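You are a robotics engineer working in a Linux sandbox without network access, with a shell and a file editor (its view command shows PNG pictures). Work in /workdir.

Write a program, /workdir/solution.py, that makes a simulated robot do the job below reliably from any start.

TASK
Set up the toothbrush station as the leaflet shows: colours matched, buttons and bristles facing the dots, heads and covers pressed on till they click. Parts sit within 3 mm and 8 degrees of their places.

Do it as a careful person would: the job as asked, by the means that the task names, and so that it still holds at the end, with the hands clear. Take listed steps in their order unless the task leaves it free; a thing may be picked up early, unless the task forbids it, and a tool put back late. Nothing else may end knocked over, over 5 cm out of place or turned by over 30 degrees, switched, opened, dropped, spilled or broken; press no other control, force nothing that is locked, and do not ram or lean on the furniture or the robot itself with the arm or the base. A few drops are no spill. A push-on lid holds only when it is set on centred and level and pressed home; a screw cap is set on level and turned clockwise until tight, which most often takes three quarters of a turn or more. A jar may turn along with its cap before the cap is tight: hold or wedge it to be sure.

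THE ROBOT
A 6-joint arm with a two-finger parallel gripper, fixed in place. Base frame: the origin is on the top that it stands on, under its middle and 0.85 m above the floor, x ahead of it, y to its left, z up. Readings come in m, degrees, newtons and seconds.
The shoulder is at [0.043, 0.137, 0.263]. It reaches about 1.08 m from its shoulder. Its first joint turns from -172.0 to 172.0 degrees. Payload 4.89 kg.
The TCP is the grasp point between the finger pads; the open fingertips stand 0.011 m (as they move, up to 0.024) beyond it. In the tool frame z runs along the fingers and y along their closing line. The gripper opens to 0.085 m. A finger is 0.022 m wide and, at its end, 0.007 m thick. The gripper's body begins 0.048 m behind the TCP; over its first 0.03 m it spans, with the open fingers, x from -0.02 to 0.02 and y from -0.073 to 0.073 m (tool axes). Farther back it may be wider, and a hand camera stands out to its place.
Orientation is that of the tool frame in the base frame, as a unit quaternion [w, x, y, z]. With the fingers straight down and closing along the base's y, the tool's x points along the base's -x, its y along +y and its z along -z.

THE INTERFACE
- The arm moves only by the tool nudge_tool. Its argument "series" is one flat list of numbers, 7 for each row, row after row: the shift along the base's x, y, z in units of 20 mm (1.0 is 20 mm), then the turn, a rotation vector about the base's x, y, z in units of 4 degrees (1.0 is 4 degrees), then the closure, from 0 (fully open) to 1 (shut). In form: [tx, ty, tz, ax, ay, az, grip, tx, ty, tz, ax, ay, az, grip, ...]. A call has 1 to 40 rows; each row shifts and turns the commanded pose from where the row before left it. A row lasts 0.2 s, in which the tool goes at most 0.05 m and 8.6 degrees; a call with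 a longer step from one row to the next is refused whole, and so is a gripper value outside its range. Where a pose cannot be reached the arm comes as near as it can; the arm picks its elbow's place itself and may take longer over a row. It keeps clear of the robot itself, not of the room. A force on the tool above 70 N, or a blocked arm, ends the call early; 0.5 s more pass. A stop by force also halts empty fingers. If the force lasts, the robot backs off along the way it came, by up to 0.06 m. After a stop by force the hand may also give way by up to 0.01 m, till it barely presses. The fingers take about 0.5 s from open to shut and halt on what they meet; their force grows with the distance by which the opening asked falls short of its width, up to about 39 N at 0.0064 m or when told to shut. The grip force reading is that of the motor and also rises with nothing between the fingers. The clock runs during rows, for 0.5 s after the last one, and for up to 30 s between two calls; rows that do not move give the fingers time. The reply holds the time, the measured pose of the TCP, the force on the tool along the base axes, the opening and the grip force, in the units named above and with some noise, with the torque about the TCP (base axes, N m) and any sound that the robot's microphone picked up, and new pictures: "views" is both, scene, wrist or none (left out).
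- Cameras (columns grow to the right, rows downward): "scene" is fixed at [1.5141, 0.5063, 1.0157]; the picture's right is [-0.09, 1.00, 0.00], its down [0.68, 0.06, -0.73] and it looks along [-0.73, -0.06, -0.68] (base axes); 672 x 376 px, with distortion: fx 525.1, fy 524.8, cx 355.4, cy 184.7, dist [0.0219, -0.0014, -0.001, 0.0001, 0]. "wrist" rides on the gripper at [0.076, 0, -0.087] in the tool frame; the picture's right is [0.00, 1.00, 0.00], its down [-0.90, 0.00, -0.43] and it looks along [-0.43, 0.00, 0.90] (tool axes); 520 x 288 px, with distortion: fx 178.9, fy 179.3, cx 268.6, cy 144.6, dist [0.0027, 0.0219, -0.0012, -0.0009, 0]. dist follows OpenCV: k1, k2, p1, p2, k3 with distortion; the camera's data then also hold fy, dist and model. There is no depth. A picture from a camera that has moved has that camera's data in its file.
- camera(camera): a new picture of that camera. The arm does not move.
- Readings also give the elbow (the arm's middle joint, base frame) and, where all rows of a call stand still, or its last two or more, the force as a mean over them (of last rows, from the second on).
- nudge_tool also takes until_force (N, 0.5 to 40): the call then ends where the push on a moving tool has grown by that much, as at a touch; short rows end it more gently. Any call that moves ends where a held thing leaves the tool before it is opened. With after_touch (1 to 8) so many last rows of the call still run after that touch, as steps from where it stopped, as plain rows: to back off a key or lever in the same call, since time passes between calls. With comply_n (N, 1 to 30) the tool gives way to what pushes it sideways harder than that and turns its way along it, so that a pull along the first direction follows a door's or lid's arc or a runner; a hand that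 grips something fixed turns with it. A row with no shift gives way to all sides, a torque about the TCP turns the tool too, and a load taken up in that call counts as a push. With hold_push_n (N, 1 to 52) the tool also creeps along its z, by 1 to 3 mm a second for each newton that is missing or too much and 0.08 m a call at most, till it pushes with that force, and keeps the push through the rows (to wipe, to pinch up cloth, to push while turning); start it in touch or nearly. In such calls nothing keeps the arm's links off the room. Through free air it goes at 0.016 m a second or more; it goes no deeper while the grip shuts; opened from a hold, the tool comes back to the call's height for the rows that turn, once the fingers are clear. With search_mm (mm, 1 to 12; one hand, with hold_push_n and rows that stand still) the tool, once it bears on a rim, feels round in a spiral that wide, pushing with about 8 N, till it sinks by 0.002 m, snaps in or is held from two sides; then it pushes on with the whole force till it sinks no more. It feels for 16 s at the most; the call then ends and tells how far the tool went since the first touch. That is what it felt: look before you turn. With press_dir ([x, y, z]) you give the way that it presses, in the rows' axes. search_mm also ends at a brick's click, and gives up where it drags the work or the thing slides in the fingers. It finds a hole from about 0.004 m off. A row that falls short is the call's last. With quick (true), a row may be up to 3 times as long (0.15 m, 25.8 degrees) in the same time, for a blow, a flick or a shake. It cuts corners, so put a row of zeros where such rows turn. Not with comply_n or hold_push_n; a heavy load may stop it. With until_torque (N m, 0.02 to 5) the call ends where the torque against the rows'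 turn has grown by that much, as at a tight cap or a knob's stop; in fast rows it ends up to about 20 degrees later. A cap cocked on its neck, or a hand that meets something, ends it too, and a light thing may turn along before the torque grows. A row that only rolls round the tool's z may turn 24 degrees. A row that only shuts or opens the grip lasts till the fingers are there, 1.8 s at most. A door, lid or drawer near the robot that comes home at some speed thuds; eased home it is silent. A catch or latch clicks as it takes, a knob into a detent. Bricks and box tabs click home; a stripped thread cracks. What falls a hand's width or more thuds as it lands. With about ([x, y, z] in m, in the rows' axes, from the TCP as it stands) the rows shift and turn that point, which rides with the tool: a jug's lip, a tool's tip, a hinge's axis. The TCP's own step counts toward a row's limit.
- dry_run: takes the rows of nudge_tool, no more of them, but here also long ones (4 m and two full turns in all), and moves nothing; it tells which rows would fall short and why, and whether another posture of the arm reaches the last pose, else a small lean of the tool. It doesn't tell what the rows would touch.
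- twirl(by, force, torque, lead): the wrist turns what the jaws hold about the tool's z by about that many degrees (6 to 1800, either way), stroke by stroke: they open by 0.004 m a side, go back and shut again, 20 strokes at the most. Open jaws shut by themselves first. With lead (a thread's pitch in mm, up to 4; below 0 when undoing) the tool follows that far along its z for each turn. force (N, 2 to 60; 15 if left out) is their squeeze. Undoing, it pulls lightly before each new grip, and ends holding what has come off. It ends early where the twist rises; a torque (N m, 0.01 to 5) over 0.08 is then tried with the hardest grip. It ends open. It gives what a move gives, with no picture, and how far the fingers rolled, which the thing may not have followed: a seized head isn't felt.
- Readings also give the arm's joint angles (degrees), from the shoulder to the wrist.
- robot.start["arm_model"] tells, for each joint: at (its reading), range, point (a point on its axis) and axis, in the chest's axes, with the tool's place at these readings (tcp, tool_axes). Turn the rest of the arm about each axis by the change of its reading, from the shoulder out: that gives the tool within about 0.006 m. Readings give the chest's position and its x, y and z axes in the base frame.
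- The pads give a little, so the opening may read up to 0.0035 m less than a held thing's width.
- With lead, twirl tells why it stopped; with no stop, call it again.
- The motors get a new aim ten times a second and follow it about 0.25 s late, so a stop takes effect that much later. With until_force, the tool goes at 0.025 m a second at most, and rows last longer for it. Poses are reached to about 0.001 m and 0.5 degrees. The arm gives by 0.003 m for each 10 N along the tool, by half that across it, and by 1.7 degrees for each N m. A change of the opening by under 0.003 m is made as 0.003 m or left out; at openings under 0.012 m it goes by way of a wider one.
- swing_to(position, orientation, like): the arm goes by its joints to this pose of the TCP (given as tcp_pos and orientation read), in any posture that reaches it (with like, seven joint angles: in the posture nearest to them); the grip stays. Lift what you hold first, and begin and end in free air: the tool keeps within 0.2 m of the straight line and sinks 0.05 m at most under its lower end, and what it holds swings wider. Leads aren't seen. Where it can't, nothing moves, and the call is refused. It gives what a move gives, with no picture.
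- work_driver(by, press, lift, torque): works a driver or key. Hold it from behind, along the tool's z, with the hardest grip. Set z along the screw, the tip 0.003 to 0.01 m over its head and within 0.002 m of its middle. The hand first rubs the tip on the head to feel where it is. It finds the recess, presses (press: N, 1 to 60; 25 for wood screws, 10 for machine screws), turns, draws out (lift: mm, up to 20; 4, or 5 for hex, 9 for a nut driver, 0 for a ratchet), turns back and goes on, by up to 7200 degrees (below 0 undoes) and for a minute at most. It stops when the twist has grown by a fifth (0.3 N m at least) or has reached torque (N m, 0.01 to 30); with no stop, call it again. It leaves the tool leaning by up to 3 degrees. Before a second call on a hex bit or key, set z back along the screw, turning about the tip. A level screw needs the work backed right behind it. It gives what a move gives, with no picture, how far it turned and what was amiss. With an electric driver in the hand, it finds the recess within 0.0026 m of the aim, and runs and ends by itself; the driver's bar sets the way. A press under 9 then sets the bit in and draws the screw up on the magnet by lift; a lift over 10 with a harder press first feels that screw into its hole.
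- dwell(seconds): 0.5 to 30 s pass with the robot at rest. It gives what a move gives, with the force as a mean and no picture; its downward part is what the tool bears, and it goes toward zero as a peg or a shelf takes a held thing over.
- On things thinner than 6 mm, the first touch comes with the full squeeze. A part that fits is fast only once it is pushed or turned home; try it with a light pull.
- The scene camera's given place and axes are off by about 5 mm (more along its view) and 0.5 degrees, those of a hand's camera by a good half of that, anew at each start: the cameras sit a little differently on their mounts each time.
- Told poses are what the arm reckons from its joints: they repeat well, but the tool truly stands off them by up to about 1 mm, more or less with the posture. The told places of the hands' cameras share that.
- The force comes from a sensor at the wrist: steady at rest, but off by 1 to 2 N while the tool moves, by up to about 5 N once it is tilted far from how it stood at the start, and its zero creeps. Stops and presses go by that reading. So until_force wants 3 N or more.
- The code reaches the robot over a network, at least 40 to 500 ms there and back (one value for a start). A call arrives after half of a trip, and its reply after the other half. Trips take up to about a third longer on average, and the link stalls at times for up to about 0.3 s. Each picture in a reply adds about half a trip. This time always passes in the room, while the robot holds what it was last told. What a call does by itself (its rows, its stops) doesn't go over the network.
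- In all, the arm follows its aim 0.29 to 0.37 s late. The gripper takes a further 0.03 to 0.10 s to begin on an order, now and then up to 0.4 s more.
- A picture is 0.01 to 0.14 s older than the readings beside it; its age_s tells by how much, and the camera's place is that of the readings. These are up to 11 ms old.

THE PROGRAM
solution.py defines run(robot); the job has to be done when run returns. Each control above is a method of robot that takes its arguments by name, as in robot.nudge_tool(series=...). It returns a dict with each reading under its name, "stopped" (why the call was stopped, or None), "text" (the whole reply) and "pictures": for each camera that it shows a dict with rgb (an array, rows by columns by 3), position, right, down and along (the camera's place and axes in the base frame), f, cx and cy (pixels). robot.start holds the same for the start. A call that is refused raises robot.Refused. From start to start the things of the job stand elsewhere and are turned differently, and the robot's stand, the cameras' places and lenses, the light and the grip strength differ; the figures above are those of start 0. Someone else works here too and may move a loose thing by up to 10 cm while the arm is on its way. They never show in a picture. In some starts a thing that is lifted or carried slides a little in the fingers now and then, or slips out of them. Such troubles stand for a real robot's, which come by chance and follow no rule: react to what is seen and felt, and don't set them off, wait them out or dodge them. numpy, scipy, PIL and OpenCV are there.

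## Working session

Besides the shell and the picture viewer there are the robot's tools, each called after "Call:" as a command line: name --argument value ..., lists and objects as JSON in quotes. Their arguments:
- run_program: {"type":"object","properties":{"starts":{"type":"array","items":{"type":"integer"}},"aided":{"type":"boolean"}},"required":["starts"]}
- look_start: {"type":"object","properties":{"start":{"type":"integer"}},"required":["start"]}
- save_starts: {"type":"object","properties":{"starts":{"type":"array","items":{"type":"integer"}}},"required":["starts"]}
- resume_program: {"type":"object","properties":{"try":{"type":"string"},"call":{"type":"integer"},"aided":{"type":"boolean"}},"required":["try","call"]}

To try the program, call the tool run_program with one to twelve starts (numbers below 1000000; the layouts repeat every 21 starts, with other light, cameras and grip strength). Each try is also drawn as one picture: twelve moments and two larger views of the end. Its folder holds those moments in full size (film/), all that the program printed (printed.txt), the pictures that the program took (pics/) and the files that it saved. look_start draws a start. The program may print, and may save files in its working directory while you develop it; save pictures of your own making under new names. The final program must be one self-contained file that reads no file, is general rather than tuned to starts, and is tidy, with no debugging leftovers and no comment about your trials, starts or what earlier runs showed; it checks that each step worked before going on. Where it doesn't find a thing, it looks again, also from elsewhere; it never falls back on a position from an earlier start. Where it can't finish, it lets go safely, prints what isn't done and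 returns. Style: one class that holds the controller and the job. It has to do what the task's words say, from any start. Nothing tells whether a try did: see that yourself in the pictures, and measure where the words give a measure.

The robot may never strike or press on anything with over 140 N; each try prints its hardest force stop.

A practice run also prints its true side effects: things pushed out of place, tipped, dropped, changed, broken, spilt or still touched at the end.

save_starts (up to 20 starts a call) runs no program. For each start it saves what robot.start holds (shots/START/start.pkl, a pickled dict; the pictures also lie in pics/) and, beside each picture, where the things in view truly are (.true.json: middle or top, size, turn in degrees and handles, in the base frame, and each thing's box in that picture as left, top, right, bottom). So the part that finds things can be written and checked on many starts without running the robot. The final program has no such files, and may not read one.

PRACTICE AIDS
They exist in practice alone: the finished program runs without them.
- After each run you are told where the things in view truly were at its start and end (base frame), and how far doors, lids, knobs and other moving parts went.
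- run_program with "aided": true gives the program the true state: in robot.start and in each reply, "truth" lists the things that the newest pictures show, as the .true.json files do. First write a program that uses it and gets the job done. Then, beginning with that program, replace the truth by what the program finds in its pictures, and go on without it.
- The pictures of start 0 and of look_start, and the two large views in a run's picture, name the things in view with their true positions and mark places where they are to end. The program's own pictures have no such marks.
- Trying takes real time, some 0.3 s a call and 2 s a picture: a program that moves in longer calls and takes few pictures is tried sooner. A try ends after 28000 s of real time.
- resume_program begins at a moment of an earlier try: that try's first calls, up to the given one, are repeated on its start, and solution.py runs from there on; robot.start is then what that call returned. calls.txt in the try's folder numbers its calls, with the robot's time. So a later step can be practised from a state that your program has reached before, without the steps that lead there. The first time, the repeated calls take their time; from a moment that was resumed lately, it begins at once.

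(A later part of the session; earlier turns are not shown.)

```bash
cd /workdir; cmp solution.py tmp/final_v4.py && echo same; grep -n "trace\|Test" solution.py; wc -l solution.py; ls runs | tail -15; ls runs/035_start197; cat dev/measure.py; head -30 tmp/r30.txt
```

```text
same
1018:        others = [fit.merit for fit in fits if np.trace(fit.pose[:3, :3].T @ best.pose[:3, :3]) < 2.7]
1755 solution.py
032_start192
033_start192
034_start192
035_start191
035_start192
035_start193
035_start195
035_start197
035_start199
035_start201
035_start202
035_start204
035_start206
035_start208
035_start213
calls.txt
film
film.png
pics
printed.txt
solution.py
"""usage: measure.py file ; line: start | dock x y yaw | plate x y yaw | 3x(handle x y yaw, ring x y) | cup x y | tube x y yaw | 3x head x y yaw | 3x cover x y  (mm)"""
import sys,numpy as np
W={'b':(-62,-34.5),'p':(0,-34.5),'g':(62,-34.5),'cup':(-40,27.5),'tube':(45,27.5),'plate':(0,0)}
for l in open(sys.argv[1]):
    f=[list(map(float,p.split())) for p in l.split('|')]
    (n,),d,pl,hr,cup,tube,hd,cv=f; a=np.radians(d[2]); R=np.array([[np.cos(a),-np.sin(a)],[np.sin(a),np.cos(a)]])
    e=lambda k,p:np.linalg.norm(np.array(d[:2])+R@W[k]-p[:2]); y=lambda v:abs((v-d[2]+180)%360-180)
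    E=[e('plate',pl),e('cup',cup),e('tube',tube)]; Y=[y(pl[2]),y(tube[2])]
    for i,k in enumerate('bpg'):
        E+=[e(k,hr[5*i:]),e(k,hr[5*i+3:]),e(k,hd[3*i:]),min(e(k,cv[2*j:]) for j in range(3))]; Y+=[y(hr[5*i+2]),y(hd[3*i+2])]
    print(int(n),f'worst {max(E):.1f} mm, {max(Y):.0f} deg','OK' if max(E)<3 and max(Y)<8 else 'FAIL')
186|687 -41 -156|688 -41 -156|731 15 -153 731 14 674 -10 -158 674 -11 617 -35 -156 617 -35|736 -51|657 -85 -156|731 15 -157 674 -10 -159 617 -35 -157|731 15 674 -10 618 -36
189|494 452 54|494 452 54|486 381 55 486 381 522 431 54 522 431 559 482 55 559 482|449 436|499 504 57|487 381 56 523 431 55 560 482 54|522 431 559 482 486 381
190|680 -54 97|681 -53 97|722 -111 95 722 -111 714 -50 97 714 -50 707 12 97 707 12|658 -97|648 -12 99|722 -111 94 714 -50 98 707 12 97|707 12 714 -50 722 -111
194|457 -538 -55|457 -537 -55|392 -507 -57 392 -507 428 -558 -56 428 -558 464 -609 -55 464 -609|457 -489|504 -559 -53|392 -507 -55 428 -558 -57 464 -610 -55|392 -507 464 -609 428 -558
196|444 -438 133|444 -438 133|512 -460 134 512 -460 470 -414 130 470 -414 427 -369 135 427 -369|452 -486|394 -424 135|512 -460 135 470 -414 133 427 -369 135|427 -369 470 -414 512 -460
198|679 -46 -11|680 -46 -11|611 -68 -11 612 -68 673 -81 -10 672 -81 733 -92 -10 734 -92|645 -11|728 -28 -8|611 -69 -12 673 -81 -12 733 -92 -12|733 -92 673 -81 611 -68
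200|681 -22 20|681 -23 20|634 -76 21 634 -75 693 -55 21 693 -55 751 -33 21 751 -33|634 -10|714 20 19|635 -76 21 693 -56 21 751 -33 21|635 -76 693 -55 751 -33
203|733 -57 -103|734 -57 -103|715 12 -102 715 12 700 -48 -103 701 -48 685 -109 -104 685 -109|770 -23|750 -107 -104|715 12 -103 700 -48 -104 685 -109 -104|700 -48 685 -109 715 12
205|639 -53 105|640 -53 105|689 -105 104 689 -105 673 -45 103 673 -45 655 15 106 655 15|623 -100|601 -18 107|689 -104 105 673 -45 106 656 15 106|673 -45 689 -105 655 15
207|687 -41 -156|687 -41 -156|730 15 -156 730 15 673 -9 -158 673 -10 616 -35 -155 616 -35|735 -50|657 -84 -157|730 15 -156 672 -9 -158 616 -35 -157|730 15 673 -10 617 -35
209|641 -36 76|641 -36 76|660 -104 76 659 -105 675 -44 76 675 -44 689 16 77 689 16|605 -69|625 14 80|660 -104 77 675 -44 77 690 16 77|675 -44 689 16 660 -104
```

```bash
cd /workdir; cat runs/035_start197/printed.txt; grep -n -i "stop\|force" runs/035_start197/calls.txt | head -40; wc -l runs/035_start197/calls.txt; head -5 runs/035_start197/calls.txt
```

```text
The toothbrush station is set up.
547 runs/035_start197/calls.txt
1 2.1 s nudge_tool
2 6.7 s nudge_tool
3 7.1 s camera
4 11.0 s nudge_tool
5 11.4 s camera
```

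View /workdir/runs/035_start197/film.png

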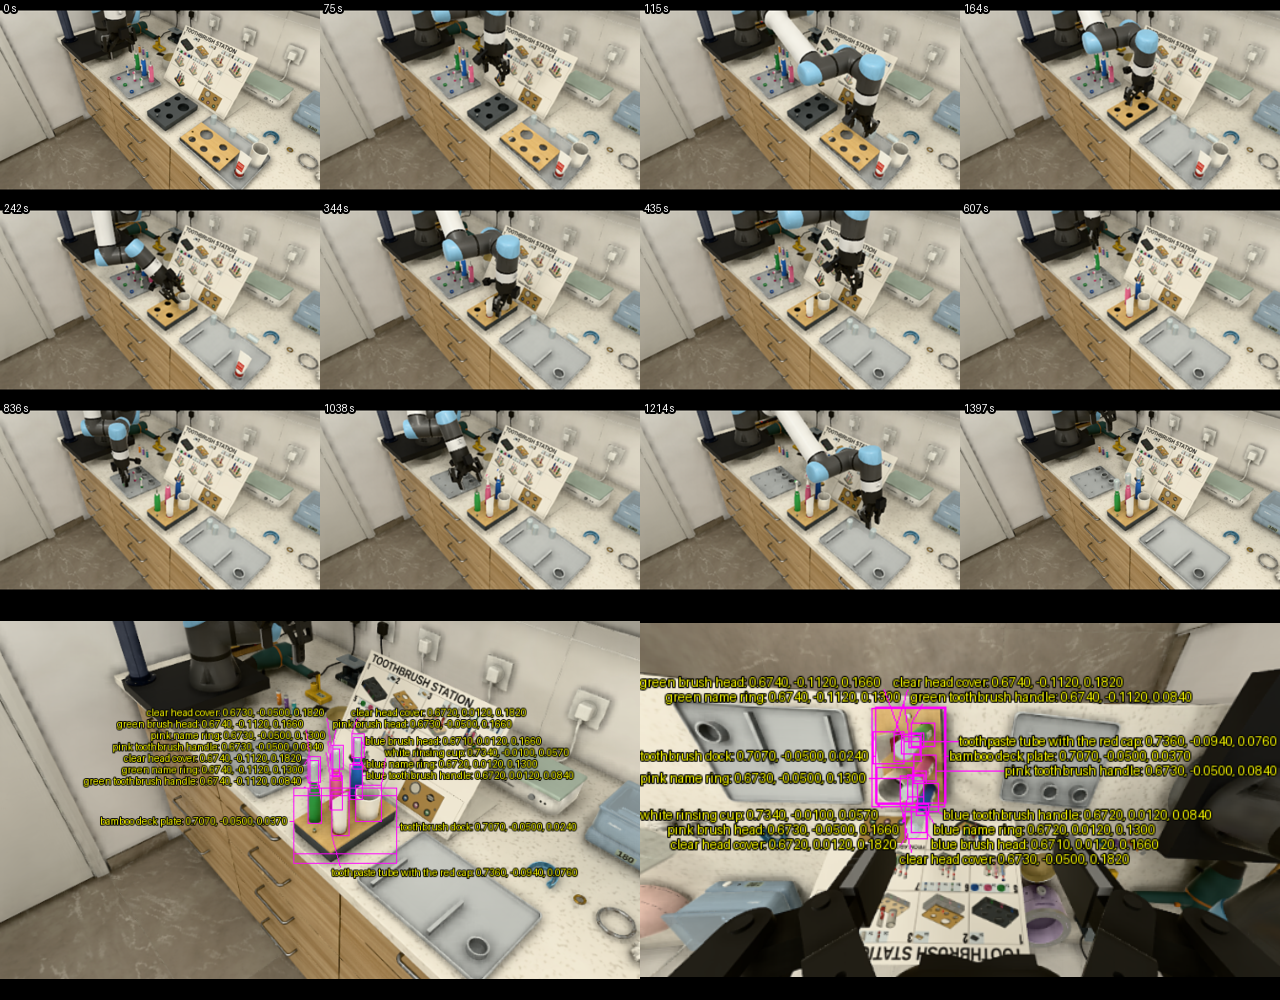

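```bash
cd /workdir; sed -n 1,620p solution.py
```

```text
"""Sets up the toothbrush station as its leaflet shows."""
from itertools import chain, product
from types import SimpleNamespace

import cv2
import numpy as np
from scipy import ndimage
from scipy.spatial.transform import Rotation

UP = np.array([0.0, 0.0, 1.0])

# The robot's own foot, platform and post: middle, half sizes, is round.
STAND = [((0, 0, 0), (0.19, 0.19, 0.06), True), ((0.018, -0.045, 0), (0.143, 0.175, 0.105), False),
         ((-0.087, -0.165, 0.5), (0.045, 0.045, 0.5), True)]

# The most that the shoulder's and the elbow's angles may add up to before the forearm nears the platform.
FOLD = 203

# The dock and its deck plate, seen with the dots toward -y: wells and pins as (x, y, radius).
WELLS = {"blue handle": (-0.062, -0.0345, 0.014), "pink handle": (0.0, -0.0345, 0.014),
         "green handle": (0.062, -0.0345, 0.014), "cup": (-0.04, 0.0275, 0.026), "tube": (0.045, 0.0275, 0.015)}
PINS = [(-0.088, -0.004, 0.004), (0.088, -0.004, 0.004)]
COLOURS = ("blue", "pink", "green")
ROUND = ("cup", "ring", "cover")
SMALL = ("ring", "head", "cover")
COVERS = ("first cover", "second cover", "third cover")
ORDER = ("plate", "cup", "tube", *(f"{colour} {kind}" for kind in ("handle", "ring", "head") for colour in COLOURS), *COVERS)

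# The stretch of worktop that is searched, from the middle of the leaflet's foot: left, front, right, back.
BENCH = (-0.45, -0.28, 0.54, 0.17)

# How far to the front a load is still well over the worktop.
BRINK = -0.19

# Blocks (left, front, right, back, top) round the other things that stand behind that stretch.
CLUTTER = [(-0.55, 0.02, -0.21, 0.4, 0.16), (-0.55, 0.22, 0.8, 0.4, 0.22), (-0.8, 0.28, 0.8, 0.6, 1.2)]

# The leaflet's face from the middle of its foot, and the middle of the brown top view printed on it.
LEAFLET = np.eye(4)
LEAFLET[:3, :3] = Rotation.from_euler("x", 65, degrees=True).as_matrix()
LEAFLET_PANEL = (0.1045, 0.0425)

# Paints: hue (degrees) and least saturation in the plane of log R/G and log B/G, and the mix that shows their edges.
PAINTS = {"blue": (137, 0.8, (-0.6, -0.4, 1)), "pink": (29, 0.55, (0.8, -1, 0.2)), "green": (-147, 0.55, (-0.6, 1, -0.4)),
          "red": (-7, 0.7, (1, -0.5, -0.5)), "wood": (-68, 0.5, (0.7, 0.3, -1))}

# The room a thing takes: (from z, to z, half width, half depth or 0 if round, and x, y if off its middle).
# The rack is the tray of the handles, heads and rings; the other tray holds the rest.
BULK = {
    "dock": [(0, 0.034, 0.1, 0.0625)] + [(0.034, 0.047, r, 0, x, y) for x, y, r in PINS],
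    "leaflet": [(0, 0.002, 0.21, 0.001)],
    "rack": [(0, 0.006, 0.11, 0.1)] + [(0, 0.012, 0.002, 0.1, x, 0) for x in (-0.108, 0.108)]
            + [(0, 0.012, 0.11, 0.002, 0, y) for y in (-0.098, 0.098)]
            + [(0, top, r, 0, x, y) for x in (-0.07, 0, 0.07)
               for top, r, y in ((0.027, 0.018, 0.06), (0.019, 0.002, 0), (0.017, 0.0055, -0.06))],
    "tray": [(0, 0.006, 0.15, 0.105), (0, 0.022, 0.019, 0, 0.108, -0.05)]
            + [(0, 0.012, 0.002, 0.105, x, 0) for x in (-0.148, 0.148)]
            + [(0, 0.012, 0.15, 0.002, 0, y) for y in (-0.103, 0.103)]
            + [(0, 0.018, 0.012, 0.06, x, -0.035) for x in (-0.122, 0.038)],
    "plate": [(0, 0.006, 0.1, 0.0625)],
    "cup": [(0, 0.04, 0.0265, 0), (0.04, 0.085, 0.0285, 0)],
    "tube": [(0, 0.055, 0.015, 0), (0.055, 0.09, 0.018, 0.011), (0.09, 0.125, 0.0215, 0.006)],
    "handle": [(0, 0.112, 0.0132, 0), (0.112, 0.139, 0.005, 0)],
    "ring": [(0, 0.008, 0.01, 0)],
    "head": [(0, 0.064, 0.007, 0)],
    "cover": [(0, 0.047, 0.013, 0)],
}

# Heights at which the plate may lie: on the worktop, on a tray, on that tray's battens, on the dock.
BATTENS = 0.018
PLATE_RESTS = (0, 0.006, BATTENS, 0.034)

# Where parts are held: (height, width there, turns about the part's axis, pitches from that axis).
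# A head's band has ten flats; held across its corners it would roll in the fingers.
ANY_TURN = range(0, 360, 15)
HEAD_FLATS = range(0, 360, 36)
GRIPS = {
    "cup": [(0.066, 0.055, ANY_TURN, (0, 20, 35, 45, 55))],
    "tube": [(0.098, 0.014, (0, 180), (0, 15)), (0.066, (0.034, 0.024, 0.026), ANY_TURN, (35, 45, 55, 65))],
    "handle": [(0.097, 0.025, ANY_TURN, (0, 15, 45, 55))],
    "ring": [(0.011, 0.02, ANY_TURN, (0, 15)), (0.004, 0.02, ANY_TURN, (45,))],
    "head": [(0.015, 0.0136, HEAD_FLATS, (0, 15, 45, 55))],
    "cover": [(0.032, 0.026, ANY_TURN, (0, 15, 30, 45, 55, 65))],
}

# Other places (height, width) at which a lying part may be held, and how much wider the fingers open to get round a part.
SPARE_GRIPS = {"cup": [(0.018, 0.051), (0.043, 0.053)], "tube": [(0.014, 0.028), (0.04, 0.029)], "ring": [],
               "handle": [(height, 0.026) for height in (0.015, 0.037, 0.06, 0.082)],
               "head": [(0.007, 0.0136), (0.03, 0.01), (0.043, 0.007)], "cover": [(0.014, 0.026)]}
PLAYS = (0.014, 0.007)

# Seats: the part that carries it, its height there, how far above that it starts to engage and is surely caught,
# and the most pitch of the hand.
SEATS = {"plate": ("dock", 0.034, 0.013, 0.005, 0), "cup": ("dock", 0.014, 0.026, 0.016, 60),
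         "tube": ("dock", 0.014, 0.026, 0.016, 70), "handle": ("dock", 0.014, 0.026, 0.016, 60),
         "ring": ("handle", 0.112, 0.028, 0.005, 20), "head": ("handle", 0.12, 0.02, 0.016, 20),
         "cover": ("handle", 0.1445, 0.04, 0.022, 20)}

# The parts that click on, with the forces tried in turn.
PRESSED = {"head": (42, 52), "cover": (26, 42, 52)}

# How far a head that is only set on its shaft stands above its seat.
HEAD_TRAVEL = 0.014

# The parts that shift as they are gripped: leeway along and about the tool's axes, and how far off their edges are sought.
SHIFTING = {"plate": ((0.004, 0.004, 0.0003, 1, 2, 5), 0.008), "tube": ((0.001, 0.0003, 0.0005, 0.5, 1.5, 10), 0.004)}

# How far a carried part may slide down in the fingers unseen.
SAG = 0.014

# Sideways offsets tried in turn when a part comes down on the rim of its seat.
FEELERS = [r * np.array([np.cos(a), np.sin(a), 0])
           for r, n in ((0.0013, 5), (0.0026, 9)) for a in np.arange(n) * 4 * np.pi / n]


class Setback(Exception):
    """A step did not work out."""


class Station:
    def __init__(self, robot):
        self.robot = robot
        self.poses, self.fixtures, self.sounds = {}, {}, []
        self.done, self.clicked, self.lost, self.decoys, self.faith, self.tried = [], set(), set(), [], {}, []
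        self.held = self.grasp = self.in_hand = None
        self.calibrated, self.wary, self.round = False, False, 0
        self.bench, self.mount, self.white, self.models = np.eye(4), np.eye(4), np.ones(3), {}
        self.read_arm()
        self.note(robot.start)
        self.aim, self.closure = self.tool, 0.0
        self.eye = np.linalg.inv(self.tool) @ self.view_of(robot.start["pictures"]["wrist"]).told

    @staticmethod
    def kind(name):
        return name.split()[-1]

    # ------------------------------------------------------------------ geometry

    @staticmethod
    def unit(v):
        v = np.asarray(v, float)
        return v / np.maximum(np.linalg.norm(v, axis=-1, keepdims=True), 1e-12)

    @staticmethod
    def pose(position=(0, 0, 0), rotation=np.eye(3)):
        """A 4x4 pose from a position and a rotation matrix."""
        T = np.eye(4)
        T[:3, :3], T[:3, 3] = rotation, position
        return T

    @staticmethod
    def spin(axis, degrees):
        return Rotation.from_rotvec(np.asarray(axis, float) * np.radians(degrees)).as_matrix()

    @staticmethod
    def moved(T, shift):
        T = T.copy()
        T[..., :3, 3] += shift
        return T

    @staticmethod
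    def apply(T, points):
        return np.asarray(points, float) @ T[:3, :3].T + T[:3, 3]

    @staticmethod
    def heading(T):
        return np.degrees(np.arctan2(T[1, 0], T[0, 0]))

    @staticmethod
    def bearing(v):
        return np.degrees(np.arctan2(v[1], v[0]))

    @staticmethod
    def tilt(T):
        return np.degrees(np.arccos(np.clip(T[2, 2], -1, 1)))

    @staticmethod
    def wrap(degrees):
        return (degrees + 180) % 360 - 180

    def upright(self, position, heading=0.0):
        return self.pose(position, self.spin(UP, heading))

    def hand(self, azimuth, lean=0.0, flip=False):
        """Tool rotation: fingers leaning toward the azimuth, camera behind them unless flipped."""
        R = self.spin(UP, azimuth) @ self.spin([0, 1, 0], 180 - lean)
        return R @ self.spin(UP, 180) if flip else R

    @staticmethod
    def tip(gap):
        """How far the fingertips stand beyond the TCP at an opening."""
        return np.sqrt(0.0572 ** 2 - (gap / 2 - 0.0055) ** 2) - 0.0326

    # ---------------------------------------------------------------- kinematics

    def read_arm(self):
        model = self.robot.start["arm_model"]
        point, axis = np.array(model["point"]), np.array(model["axis"])
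        across = lambda v: np.linalg.norm(v - axis[1] * (v @ axis[1]))
        self.hub = point[0] + np.round(self.robot.start["chest position"], 3)
        self.upper, self.fore = across(point[3] - point[1]), across(point[4] - point[3])
        self.side = (point[5] - point[0]) @ axis[1]
        self.neck = abs((point[6] - point[5]) @ axis[5])
        self.shank = (np.array(model["tcp"]) - point[5]) @ axis[6]
        self.limits = np.delete(np.array(model["range"]), 2, axis=0) + [3, -3]
        self.limits[[1, 2, 4]] = (-26, 120), (12, 158.3), (22, 135)
        self.fixtures["stand"] = [(self.pose(middle), np.array(half), is_round) for middle, half, is_round in STAND]

    def solve(self, T):
        """Joint angles (elbow up) of a stack of tool poses; NaN where out of range or folded up too far."""
        z = T[..., :3, 2]
        wrist = T[..., :3, 3] - self.shank * z - self.hub
        with np.errstate(invalid="ignore"):
            pan = np.arctan2(wrist[..., 1], wrist[..., 0]) - np.arcsin(
                self.side / np.hypot(wrist[..., 0], wrist[..., 1]))
            out = np.stack([np.cos(pan), np.sin(pan), 0 * pan], -1)
            left = np.cross(UP, out)
            neck = self.unit(np.cross(z, left))
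            end = wrist - self.neck * neck
            r, h = (end * out).sum(-1), end[..., 2]
            elbow = np.arccos((r * r + h * h - self.upper ** 2 - self.fore ** 2) / (2 * self.upper * self.fore))
            lift = np.arctan2(r, h) - np.arctan2(self.fore * np.sin(elbow), self.upper + self.fore * np.cos(elbow))
            pitch = np.arctan2(-neck[..., 2], (neck * out).sum(-1))
            roll = np.arctan2((T[..., :3, 1] * neck).sum(-1), -(T[..., :3, 0] * neck).sum(-1))
            q = np.degrees(np.stack([pan, lift, elbow, lift + elbow - pitch,
                                     np.arccos((z * left).sum(-1)), roll], -1))
            q[~((q >= self.limits[:, 0]) & (q <= self.limits[:, 1])).all(-1) | (q[..., 1] + q[..., 2] > FOLD)] = np.nan
        return q

    def forward(self, q):
        """Tool poses of a stack of joint angles, and the balls that fill the arm's links."""
        pan, lift, elbow, bend, yaw, roll = np.radians(q).T[..., None]
        out = np.hstack([np.cos(pan), np.sin(pan), 0 * pan])
        left = np.cross(UP, out)
        ray = lambda angle: np.sin(angle) * out + np.cos(angle) * UP
        joint = self.hub + self.upper * ray(lift)
        end = joint + self.fore * ray(lift + elbow)
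        neck = ray(lift + elbow - bend + np.pi / 2)
        z = np.cos(yaw) * left + np.sin(yaw) * np.cross(left, neck)
        x = -np.cos(roll) * neck - np.sin(roll) * np.cross(z, neck)
        wrist = end + self.side * left + self.neck * neck
        T = np.tile(np.eye(4), (len(q), 1, 1))
        T[:, :3] = np.stack([x, np.cross(z, x), z, wrist + self.shank * z], -1)
        links = [(self.hub + self.side * left, joint + self.side * left, 0.06, 8),
                 (joint + self.side * left, joint, 0.065, 3), (joint, end, 0.047, 10),
                 (end - 0.025 * left, end + 0.05 * left, 0.058, 3), (end + 0.09 * left, end + self.side * left, 0.044, 2),
                 (end + self.side * left - 0.025 * neck, wrist, 0.044, 4)]
        balls = [np.linspace(a, b, n, axis=1) for a, b, _, n in links]
        return T, np.concatenate(balls, 1), np.concatenate([[r] * n for _, _, r, n in links])

    # ----------------------------------------------------------------- clearance

    def hand_balls(self, gap):
        """Balls (x, y, z, radius in the tool frame) that fill the gripper and its camera."""
        y, z = gap / 2, self.tip(gap)
        hinge = np.array([0, y + 0.024, z - 0.051, 0.012])
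        crank = np.array([0, 0.056 + 0.07 * gap, -0.066 - 0.26 * gap, 0.012])
        finger = [[x, y + 0.0035, z - d, 0.0037] for x in (-0.0078, 0, 0.0078) for d in (0.0035, 0.012, 0.021, 0.03)]
        finger += [[0, y + 0.0075, z - d, 0.0068] for d in (0.012, 0.022, 0.032)]
        finger += [[x, y + 0.011, z - 0.046, 0.0115] for x in (-0.007, 0.007)]
        finger += [[x, y / 2 + 0.011, z / 2 - 0.06, 0.0105] for x in (-0.01, 0.01)]
        finger += list(np.linspace(hinge, crank, 4)) + [[0, 0.012, -0.072, 0.024], [0, 0.03, -0.088, 0.02]]
        body = [[0, 0, -d, 0.042] for d in (0.115, 0.145, 0.175, 0.205, 0.235, 0.265)]
        body += [[0.083, 0, -0.102, 0.026], [0.05, 0, -0.115, 0.016], [-0.043, 0, -0.105, 0.028]]
        return np.vstack([finger, np.array(finger) * [1, -1, 1, 1], body])

    def solids(self, skip=()):
        """What the hand must miss: (pose, half sizes, is round) of the fixtures and of the known parts."""
        found = [solid for name, group in self.fixtures.items() if name not in skip for solid in group]
        for name, T in self.poses.items():
            if name not in skip and name != self.held and name not in self.lost:
                found += [(T @ self.pose([*(at or (0, 0)), (low + high) / 2]), np.array([x, y or x, (high - low) / 2]), not y)
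                          for low, high, x, y, *at in BULK[self.kind(name)]]
        return found

    def distance(self, points, skip=()):
        """Distance from points to the nearest solid or the worktop."""
        flat = points.reshape(-1, 3)
        x, y, z = flat.T.copy()
        best = z.copy()
        for T, half, is_round in self.solids(skip):
            reach = np.abs(T[:3, :3]) @ half + 0.11
            near = np.flatnonzero((np.abs(x - T[0, 3]) < reach[0]) & (np.abs(y - T[1, 3]) < reach[1])
                                  & (z < T[2, 3] + reach[2]))
            if not len(near):
                continue
            d = np.abs(T[:3, :3].T @ (flat[near] - T[:3, 3]).T)
            d = np.array([np.hypot(d[0], d[1]), d[2]]) - half[1:, None] if is_round else d - half[:, None]
            outside = np.sqrt((np.maximum(d, 0) ** 2).sum(0))
            best[near] = np.minimum(best[near], outside + np.minimum(d.max(0), 0))
        return best.reshape(points.shape[:-1])

    def clearance(self, q, gap, skip=(), load=None):
        """Free space round each ball of the hand, a load and the arm, at each set of joint angles."""
        balls = self.hand_balls(gap) if load is None else np.vstack([self.hand_balls(gap), load])
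< truncated lines 296-347 >
...            return stopped
        return None

    def angle_to(self, T):
        return Rotation.from_matrix(T[:3, :3] @ self.tool[:3, :3].T).magnitude() * 180 / np.pi

    def segment(self, start, goal, step, degrees=6):
        """Poses along a straight line, at most a step apart."""
        turn = Rotation.from_matrix(goal[:3, :3] @ start[:3, :3].T).as_rotvec()
        shift = goal[:3, 3] - start[:3, 3]
        n = max(1, int(np.ceil(max(np.linalg.norm(shift) / step, np.degrees(np.linalg.norm(turn)) / degrees) - 1e-6)))
        return [self.pose(start[:3, 3] + shift * k / n, Rotation.from_rotvec(turn * k / n).as_matrix() @ start[:3, :3])
                for k in range(1, n + 1)]

    def glide(self, goal, step=0.015, rest=0, **options):
        """Go straight to a pose and rest there for some rows."""
        return self.follow(self.segment(self.aim, goal, step) + [goal] * rest, **options)

    def shift(self, by, step=0.015, rest=0, **options):
        return self.glide(self.moved(self.aim, by), step, rest, **options)

    def draw(self, by, **options):
        """Move gently off a contact."""
        self.shift(by, 0.005, rest=2, **options)
        self.take_aim()

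    def take_aim(self):
        """Take up the aim anew where the hand rests; False if something pushes it aside there."""
        free = np.linalg.norm(self.reading["ft_force"]) < 12
        if free:
            self.aim = self.tool
        return free

    def settle(self, goal, out=UP, **options):
        """Come to rest exactly on a nearby pose: the arm follows a short last step best. Gives why it stopped early."""
        for _ in range(2):
            stopped = self.follow(self.segment(self.aim, self.moved(goal, 0.005 * out), 0.01) + [goal] * 5, **options)
            self.aim = self.tool
            if stopped or np.linalg.norm(self.tool[:3, 3] - goal[:3, 3]) < 0.0005 and self.angle_to(goal) < 0.5:
                return stopped
        return None

    def set_gap(self, gap):
        self.closure = float(np.clip(1 - gap / 0.085, 0, 1))
        self.follow([self.aim] * 2)

    def joints(self):
        return np.delete(np.array(self.reading["joint angles"], float), 2)

    def sweep(self, a, b, step=0.03, degrees=7.5):
        """Joint angles from a to b, so close that the tool makes at most a step, or half a step down, between them."""
        T = self.forward(np.linspace(a, b, 13))[0]
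        turns = Rotation.from_matrix(T[1:, :3, :3] @ T[:-1, :3, :3].transpose(0, 2, 1)).magnitude()
        shifts = np.diff(T[:, :3, 3], axis=0)
        pace = max(np.linalg.norm(shifts, axis=1).max() / step, -2.2 * shifts[:, 2].min() / step,
                   np.degrees(turns.max()) / degrees, np.abs(b - a).max() / 12 / 9)
        return np.linspace(a, b, int(np.ceil(12 * pace)) + 1)

    def route(self, goal):
        """Joint angles of the corners of a clear way to a tool pose, or None."""
        here, there, load = self.joints(), self.solve(goal[None])[0], self.load()
        if np.isnan(there).any():
            return None
        room = lambda q: self.clearance(q, self.gap, load=load)
        ends = room(np.array([here, there]))
        ends = np.maximum(np.minimum(ends, 0.007), ends.min(1, keepdims=True))

        def clear(a, b):
            q = self.sweep(a, b, 0.012, 4)
            tool = self.forward(q)[0][:, :3, 3]
            need = 0.018
            for T, start in zip((self.tool, goal), ends):
                need = np.minimum(need, start - 0.002 + 0.15 * np.linalg.norm(tool - T[:3, 3], axis=1, keepdims=True))
            return (room(q) >= need).all()

        def escapes(q, T):
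            inward = self.unit((self.hub - T[:3, 3]) * [1, 1, 0])
            front = -self.bench[:3, 1]
            shifts = [UP * h + side for h in (0.03, 0.07, 0.12, 0.18, 0.25)
                      for side in (0, inward * h * 0.4, inward * h * 0.9, front * h * 0.5)]
            ways = self.solve(np.array([self.moved(T, s) for s in shifts + [-T[:3, 2] * d for d in (0.05, 0.12)]]))
            return [q] + [w for w in ways if not np.isnan(w).any() and abs(w[5] - q[5]) < 60 and clear(q, w)]

        if clear(here, there):
            return [here, there]
        ways = [[here, a, b, there] for a, b in product(escapes(here, self.tool), escapes(there, goal))]
        corners = self.forward(np.concatenate(ways))[0].reshape(-1, 4, 4, 4)
        costs = np.linalg.norm(np.diff(corners[..., :3, 3], axis=1), axis=2).sum(1) + 4 * self.overhang(corners).sum(1)
        best = next((ways[k] for k in np.argsort(costs)[:150] if clear(*ways[k][1:3])), None)
        return best or self.detour(here, there, clear)

    def detour(self, here, there, clear):
        """A winding way between two sets of joint angles, found by growing a tree of clear steps from each."""
        chance, trees = np.random.default_rng(len(self.tried)), ([[here]], [[there]])
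        low, high = np.clip([np.minimum(here, there) - 45, np.maximum(here, there) + 45], *self.limits.T)
        nearest = lambda tree, q: min(tree, key=lambda way: np.linalg.norm((way[-1] - q) * [4, 4, 3, 2, 2, 1]))
        for k in range(1200):
            tree, other, target = trees[k % 2], trees[1 - k % 2], chance.uniform(low, high)
            way = nearest(tree, target)
            step = way[-1] + (target - way[-1]) * chance.choice([0.05, 0.15, 0.4])
            if step[1] + step[2] < FOLD and clear(way[-1], step):
                tree.append(way + [step])
                rest = nearest(other, step)
                if clear(step, rest[-1]):
                    left, way = (tree[-1] + rest[::-1])[::-1 if k % 2 else 1], [here]
                    while len(left) > 1:
                        left = left[next((i for i in range(len(left) - 1, 1, -1) if clear(left[0], left[i])), 1):]
                        way.append(left[0])
                    return way
        return None

    def travel(self, goal, rest=2):
        """Go to a tool pose by a clear way, feeling for obstacles after a setback; False if there is no such way."""
        way = self.route(goal)
        if way is None:
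            return False
        path = []
        for a, b in zip(way, way[1:]):
            if np.abs(b - a).max() > 0.01:
                leg = list(self.forward(self.sweep(a, b))[0][1:])
                path += leg + leg[-1:]
        stopped = self.follow(path[:-1] + [goal] * (1 + rest), **({"until_force": 12} if self.wary else {}))
        if not stopped and np.linalg.norm(self.tool[:3, 3] - goal[:3, 3]) > 0.003:
            stopped = self.glide(goal, rest=rest, until_force=8) if self.take_aim() else "the hand met something"
        if stopped:
            raise Setback("the arm was stopped on its way: " + stopped)
        return True

    def retreat(self, gaps, height=0.0):
        """Draw the hand up or back, if need be, to above a height where it has room at all these openings."""
        here = self.aim
        inward = self.unit((self.hub - here[:3, 3]) * [1, 1, 0])
        outs = self.unit([UP, -here[:3, 2], UP + inward, UP - 0.6 * self.bench[:3, 1]])
        ways = np.array([here] + [self.moved(here, d * out)
                                  for d in (0.02, 0.04, 0.07, 0.11, 0.16, 0.22, 0.3) for out in outs])
        room = np.min([self.clearance(self.solve(ways), gap, load=self.load()).min(1) for gap in gaps], 0)
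        return any(k == 0 or self.travel(ways[k]) for k in np.flatnonzero((room > 0.01) & (ways[:, 2, 3] > height)))

    def reshape(self, gap):
        """Set the empty hand's opening where the fingers have room for that."""
        if abs(gap - self.gap) > 0.002:
            if not self.retreat(np.linspace(self.gap, gap, 4)):
                raise Setback("the fingers have no room to move")
            self.set_gap(gap)

    # ------------------------------------------------------------------ pictures

    def snap(self):
        """A picture of the hand's camera, with what the hand was doing."""
        picture = self.robot.camera(camera="wrist")["pictures"]["wrist"]
        return self.view_of(picture)

    def view_of(self, picture):
        told = self.pose(picture["position"], Rotation.from_matrix(
            np.array([picture["right"], picture["down"], picture["along"]]).T).as_matrix())
        return SimpleNamespace(rgb=picture["rgb"], told=told, tool=self.tool, gap=self.gap, load=self.load(), maps={},
                               focal=np.array([picture["f"], picture["fy"]]), dist=picture["dist"],
                               centre=np.array([picture["cx"], picture["cy"]]))

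    def look(self, target, count=2, spot=(0.02, 0, 0.06), skip=(), seen=(), leans=(0, 15, 30, 45, 60), prefer=None):
        """Pictures of a point from clear places on different sides; spot is where it lies in the tool frame."""
        eye = self.eye
        hands = np.array([self.hand(self.heading(self.bench) + azimuth, lean, flip) for azimuth in range(0, 360, 15)
                          for lean in leans for flip in (False, True) if lean or not flip])
        scales = np.repeat([1, 1.25, 1.6, 2.1], len(hands))
        T = np.array([self.pose(target - R @ (eye[:3, 3] + k * (spot - eye[:3, 3])), R)
                      for R, k in zip(np.tile(hands, (4, 1, 1)), scales)])
        q = self.solve(T)
        eyes = (T @ eye)[:, :3, 3]
        sight = self.distance(np.linspace(target, eyes, 16, axis=1)[:, 1:], skip).min(1)
        usable = (self.clearance(q, self.gap, load=self.load()).min(1) > 0.014) & (eyes[:, 2] > target[2] + 0.03)
        rays = self.unit(eyes - target)
        base = 2 * (scales - 1) + (1 + T[:, 2, 2]) + 3 * (sight < 0.004) + (0 if prefer is None else prefer(rays))
        base += 100 * self.overhang(T)
        views = []
        while len(views) < count and usable.any():
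            cost = base + np.abs(q - self.joints()).max(1) / 150
            for view in [*seen, *views]:
                apart = np.degrees(np.arccos(np.clip(rays @ self.unit(view.told[:3, 3] - target), -1, 1)))
                cost = cost + np.clip(42 - apart, 0, None) / 12
            best = np.argmin(np.where(usable, cost, np.inf))
            usable[best] = False
            if self.travel(T[best], rest=4):
                views.append(self.snap())
        return views

    def balance(self, views):
        """Take the worktop, the brightest wide thing in view, for white."""
        rgb = np.concatenate([view.rgb.reshape(-1, 3) for view in views[:2]])
        light = self.linear(rgb[rgb.max(1) < 250])
        light = light[light.sum(1) > np.percentile(light.sum(1), 80)]
        self.white = np.median(light / light[:, 1:2], axis=0)

    @staticmethod
    def linear(rgb):
        return (rgb.astype(np.float32) / 255) ** 2.2

    def project(self, view, points):
        """Pixels of points; far outside the picture for what the camera cannot see."""
        eye = view.told @ self.mount
        local = (points - eye[:3, 3]) @ eye[:3, :3]
        depth = np.maximum(local[..., 2], 1e-3)
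        x, y = np.clip(local[..., 0] / depth, -3, 3), np.clip(local[..., 1] / depth, -3, 3)
        k1, k2, p1, p2, k3 = view.dist
        r = x * x + y * y
        gain = 1 + r * (k1 + r * (k2 + r * k3))
        pixels = np.stack([x * gain + 2 * p1 * x * y + p2 * (r + 2 * x * x),
                           y * gain + p1 * (r + 2 * y * y) + 2 * p2 * x * y], -1) * view.focal + view.centre
        return np.where(local[..., 2:] > 0.02, pixels, -1e3)

    @staticmethod
    def sample(image, pixels, outside=0.0):
        grid = pixels.astype(np.float32).reshape(-1, pixels.shape[-2], 2)
        values = cv2.remap(image, grid, None, cv2.INTER_LINEAR, borderValue=outside)
        return values.reshape(pixels.shape[:-1] + image.shape[2:])

    def layer(self, view, key):
        """A map worked out from a picture, kept for further use."""
        if key not in view.maps:
            what, _, paint = key.partition(" ")
            view.maps[key] = np.float32(getattr(self, what + "_map")(view, paint))
        return view.maps[key]

    def light_map(self, view, blur):
        light = self.linear(view.rgb) / self.white
        return cv2.GaussianBlur(light / np.percentile(light[..., 1], 85), (0, 0), float(blur))

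    def free_map(self, view, what):
        """Where the hand, or its load, leaves the view free."""
        free = np.ones(view.rgb.shape[:2], np.float32)
        balls = self.hand_balls(view.gap) if what == "hand" else view.load
        if balls is not None:
            centres = self.apply(view.tool, balls[:, :3])
            eye = view.told @ self.mount
            depths = (centres - eye[:3, 3]) @ eye[:3, 2]
            for pixel, depth, radius in zip(self.project(view, centres), depths, balls[:, 3]):
                if depth > 0.04 and radius < 0.04:
                    cv2.circle(free, tuple(int(v) for v in pixel), int(view.focal[0] * (radius + 0.003) / depth + 2), 0, -1)
        return free

    def match_map(self, view, paint):
        """How much each pixel looks like a paint, from 0 to 1."""
        if paint == "cover":
            return cv2.morphologyEx(self.layer(view, "match clear"), cv2.MORPH_OPEN, np.ones((5, 5)))
        light = self.layer(view, "light 1.3" if paint == "clear" else "light 0.6") + 0.012
        a, b = np.log(light[..., 0] / light[..., 1]), np.log(light[..., 2] / light[..., 1])
        ramp = lambda value, low, high: np.clip((value - low) / (high - low), 0, 1)
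        if paint == "dark":
            return ramp(-light[..., 1], -0.42, -0.26) * ramp(-np.hypot(a, b), -0.8, -0.5)
        if paint == "shade":
            return ramp(np.log(light[..., 1]), -3.5, 0.3)
        if paint == "pale":
            return ramp(light[..., 1], 0.15, 0.35) * ramp(-np.hypot(a - 0.02, b + 0.03), -0.2, -0.1)
        if paint == "clear":
            plausible = ramp(b, -0.08, 0.0) * ramp(-b, -0.36, -0.26) * ramp(a, -0.42, -0.3) * ramp(light[..., 1], 0.22, 0.34)
            unclipped = ramp(-cv2.GaussianBlur(np.float32(view.rgb[..., 0]), (0, 0), 1.3), -252, -248)
            return ramp(-a - 0.7 * b, 0.0, 0.11) * ramp(-a, 0.02, 0.08) * plausible * unclipped
        hue, least, _ = PAINTS[paint]
        off = np.abs(self.wrap(np.degrees(np.arctan2(b, a)) - hue))
        return ramp(np.hypot(a, b), 0.6 * least, 1.3 * least) * ramp(-off, -26, -16)

    def edge_map(self, view, paint):
        """A map that drops at the border of a paint."""
        tone = cv2.GaussianBlur(self.layer(view, "light 0.1") ** (1 / 2.2), (0, 0), 0.6)
        if paint.startswith("not "):
            return -self.layer(view, "edge " + paint[4:])
        if paint == "clear":
            return np.dstack([self.layer(view, "match clear"), 2.2 * np.log(tone[..., 1] + 0.02)])
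        if paint in PAINTS:
            return tone @ np.float32(PAINTS[paint][2])
        return tone.mean(2) * (-1 if paint == "dark" else 1)

    # -------------------------------------------------------------- part outlines
```

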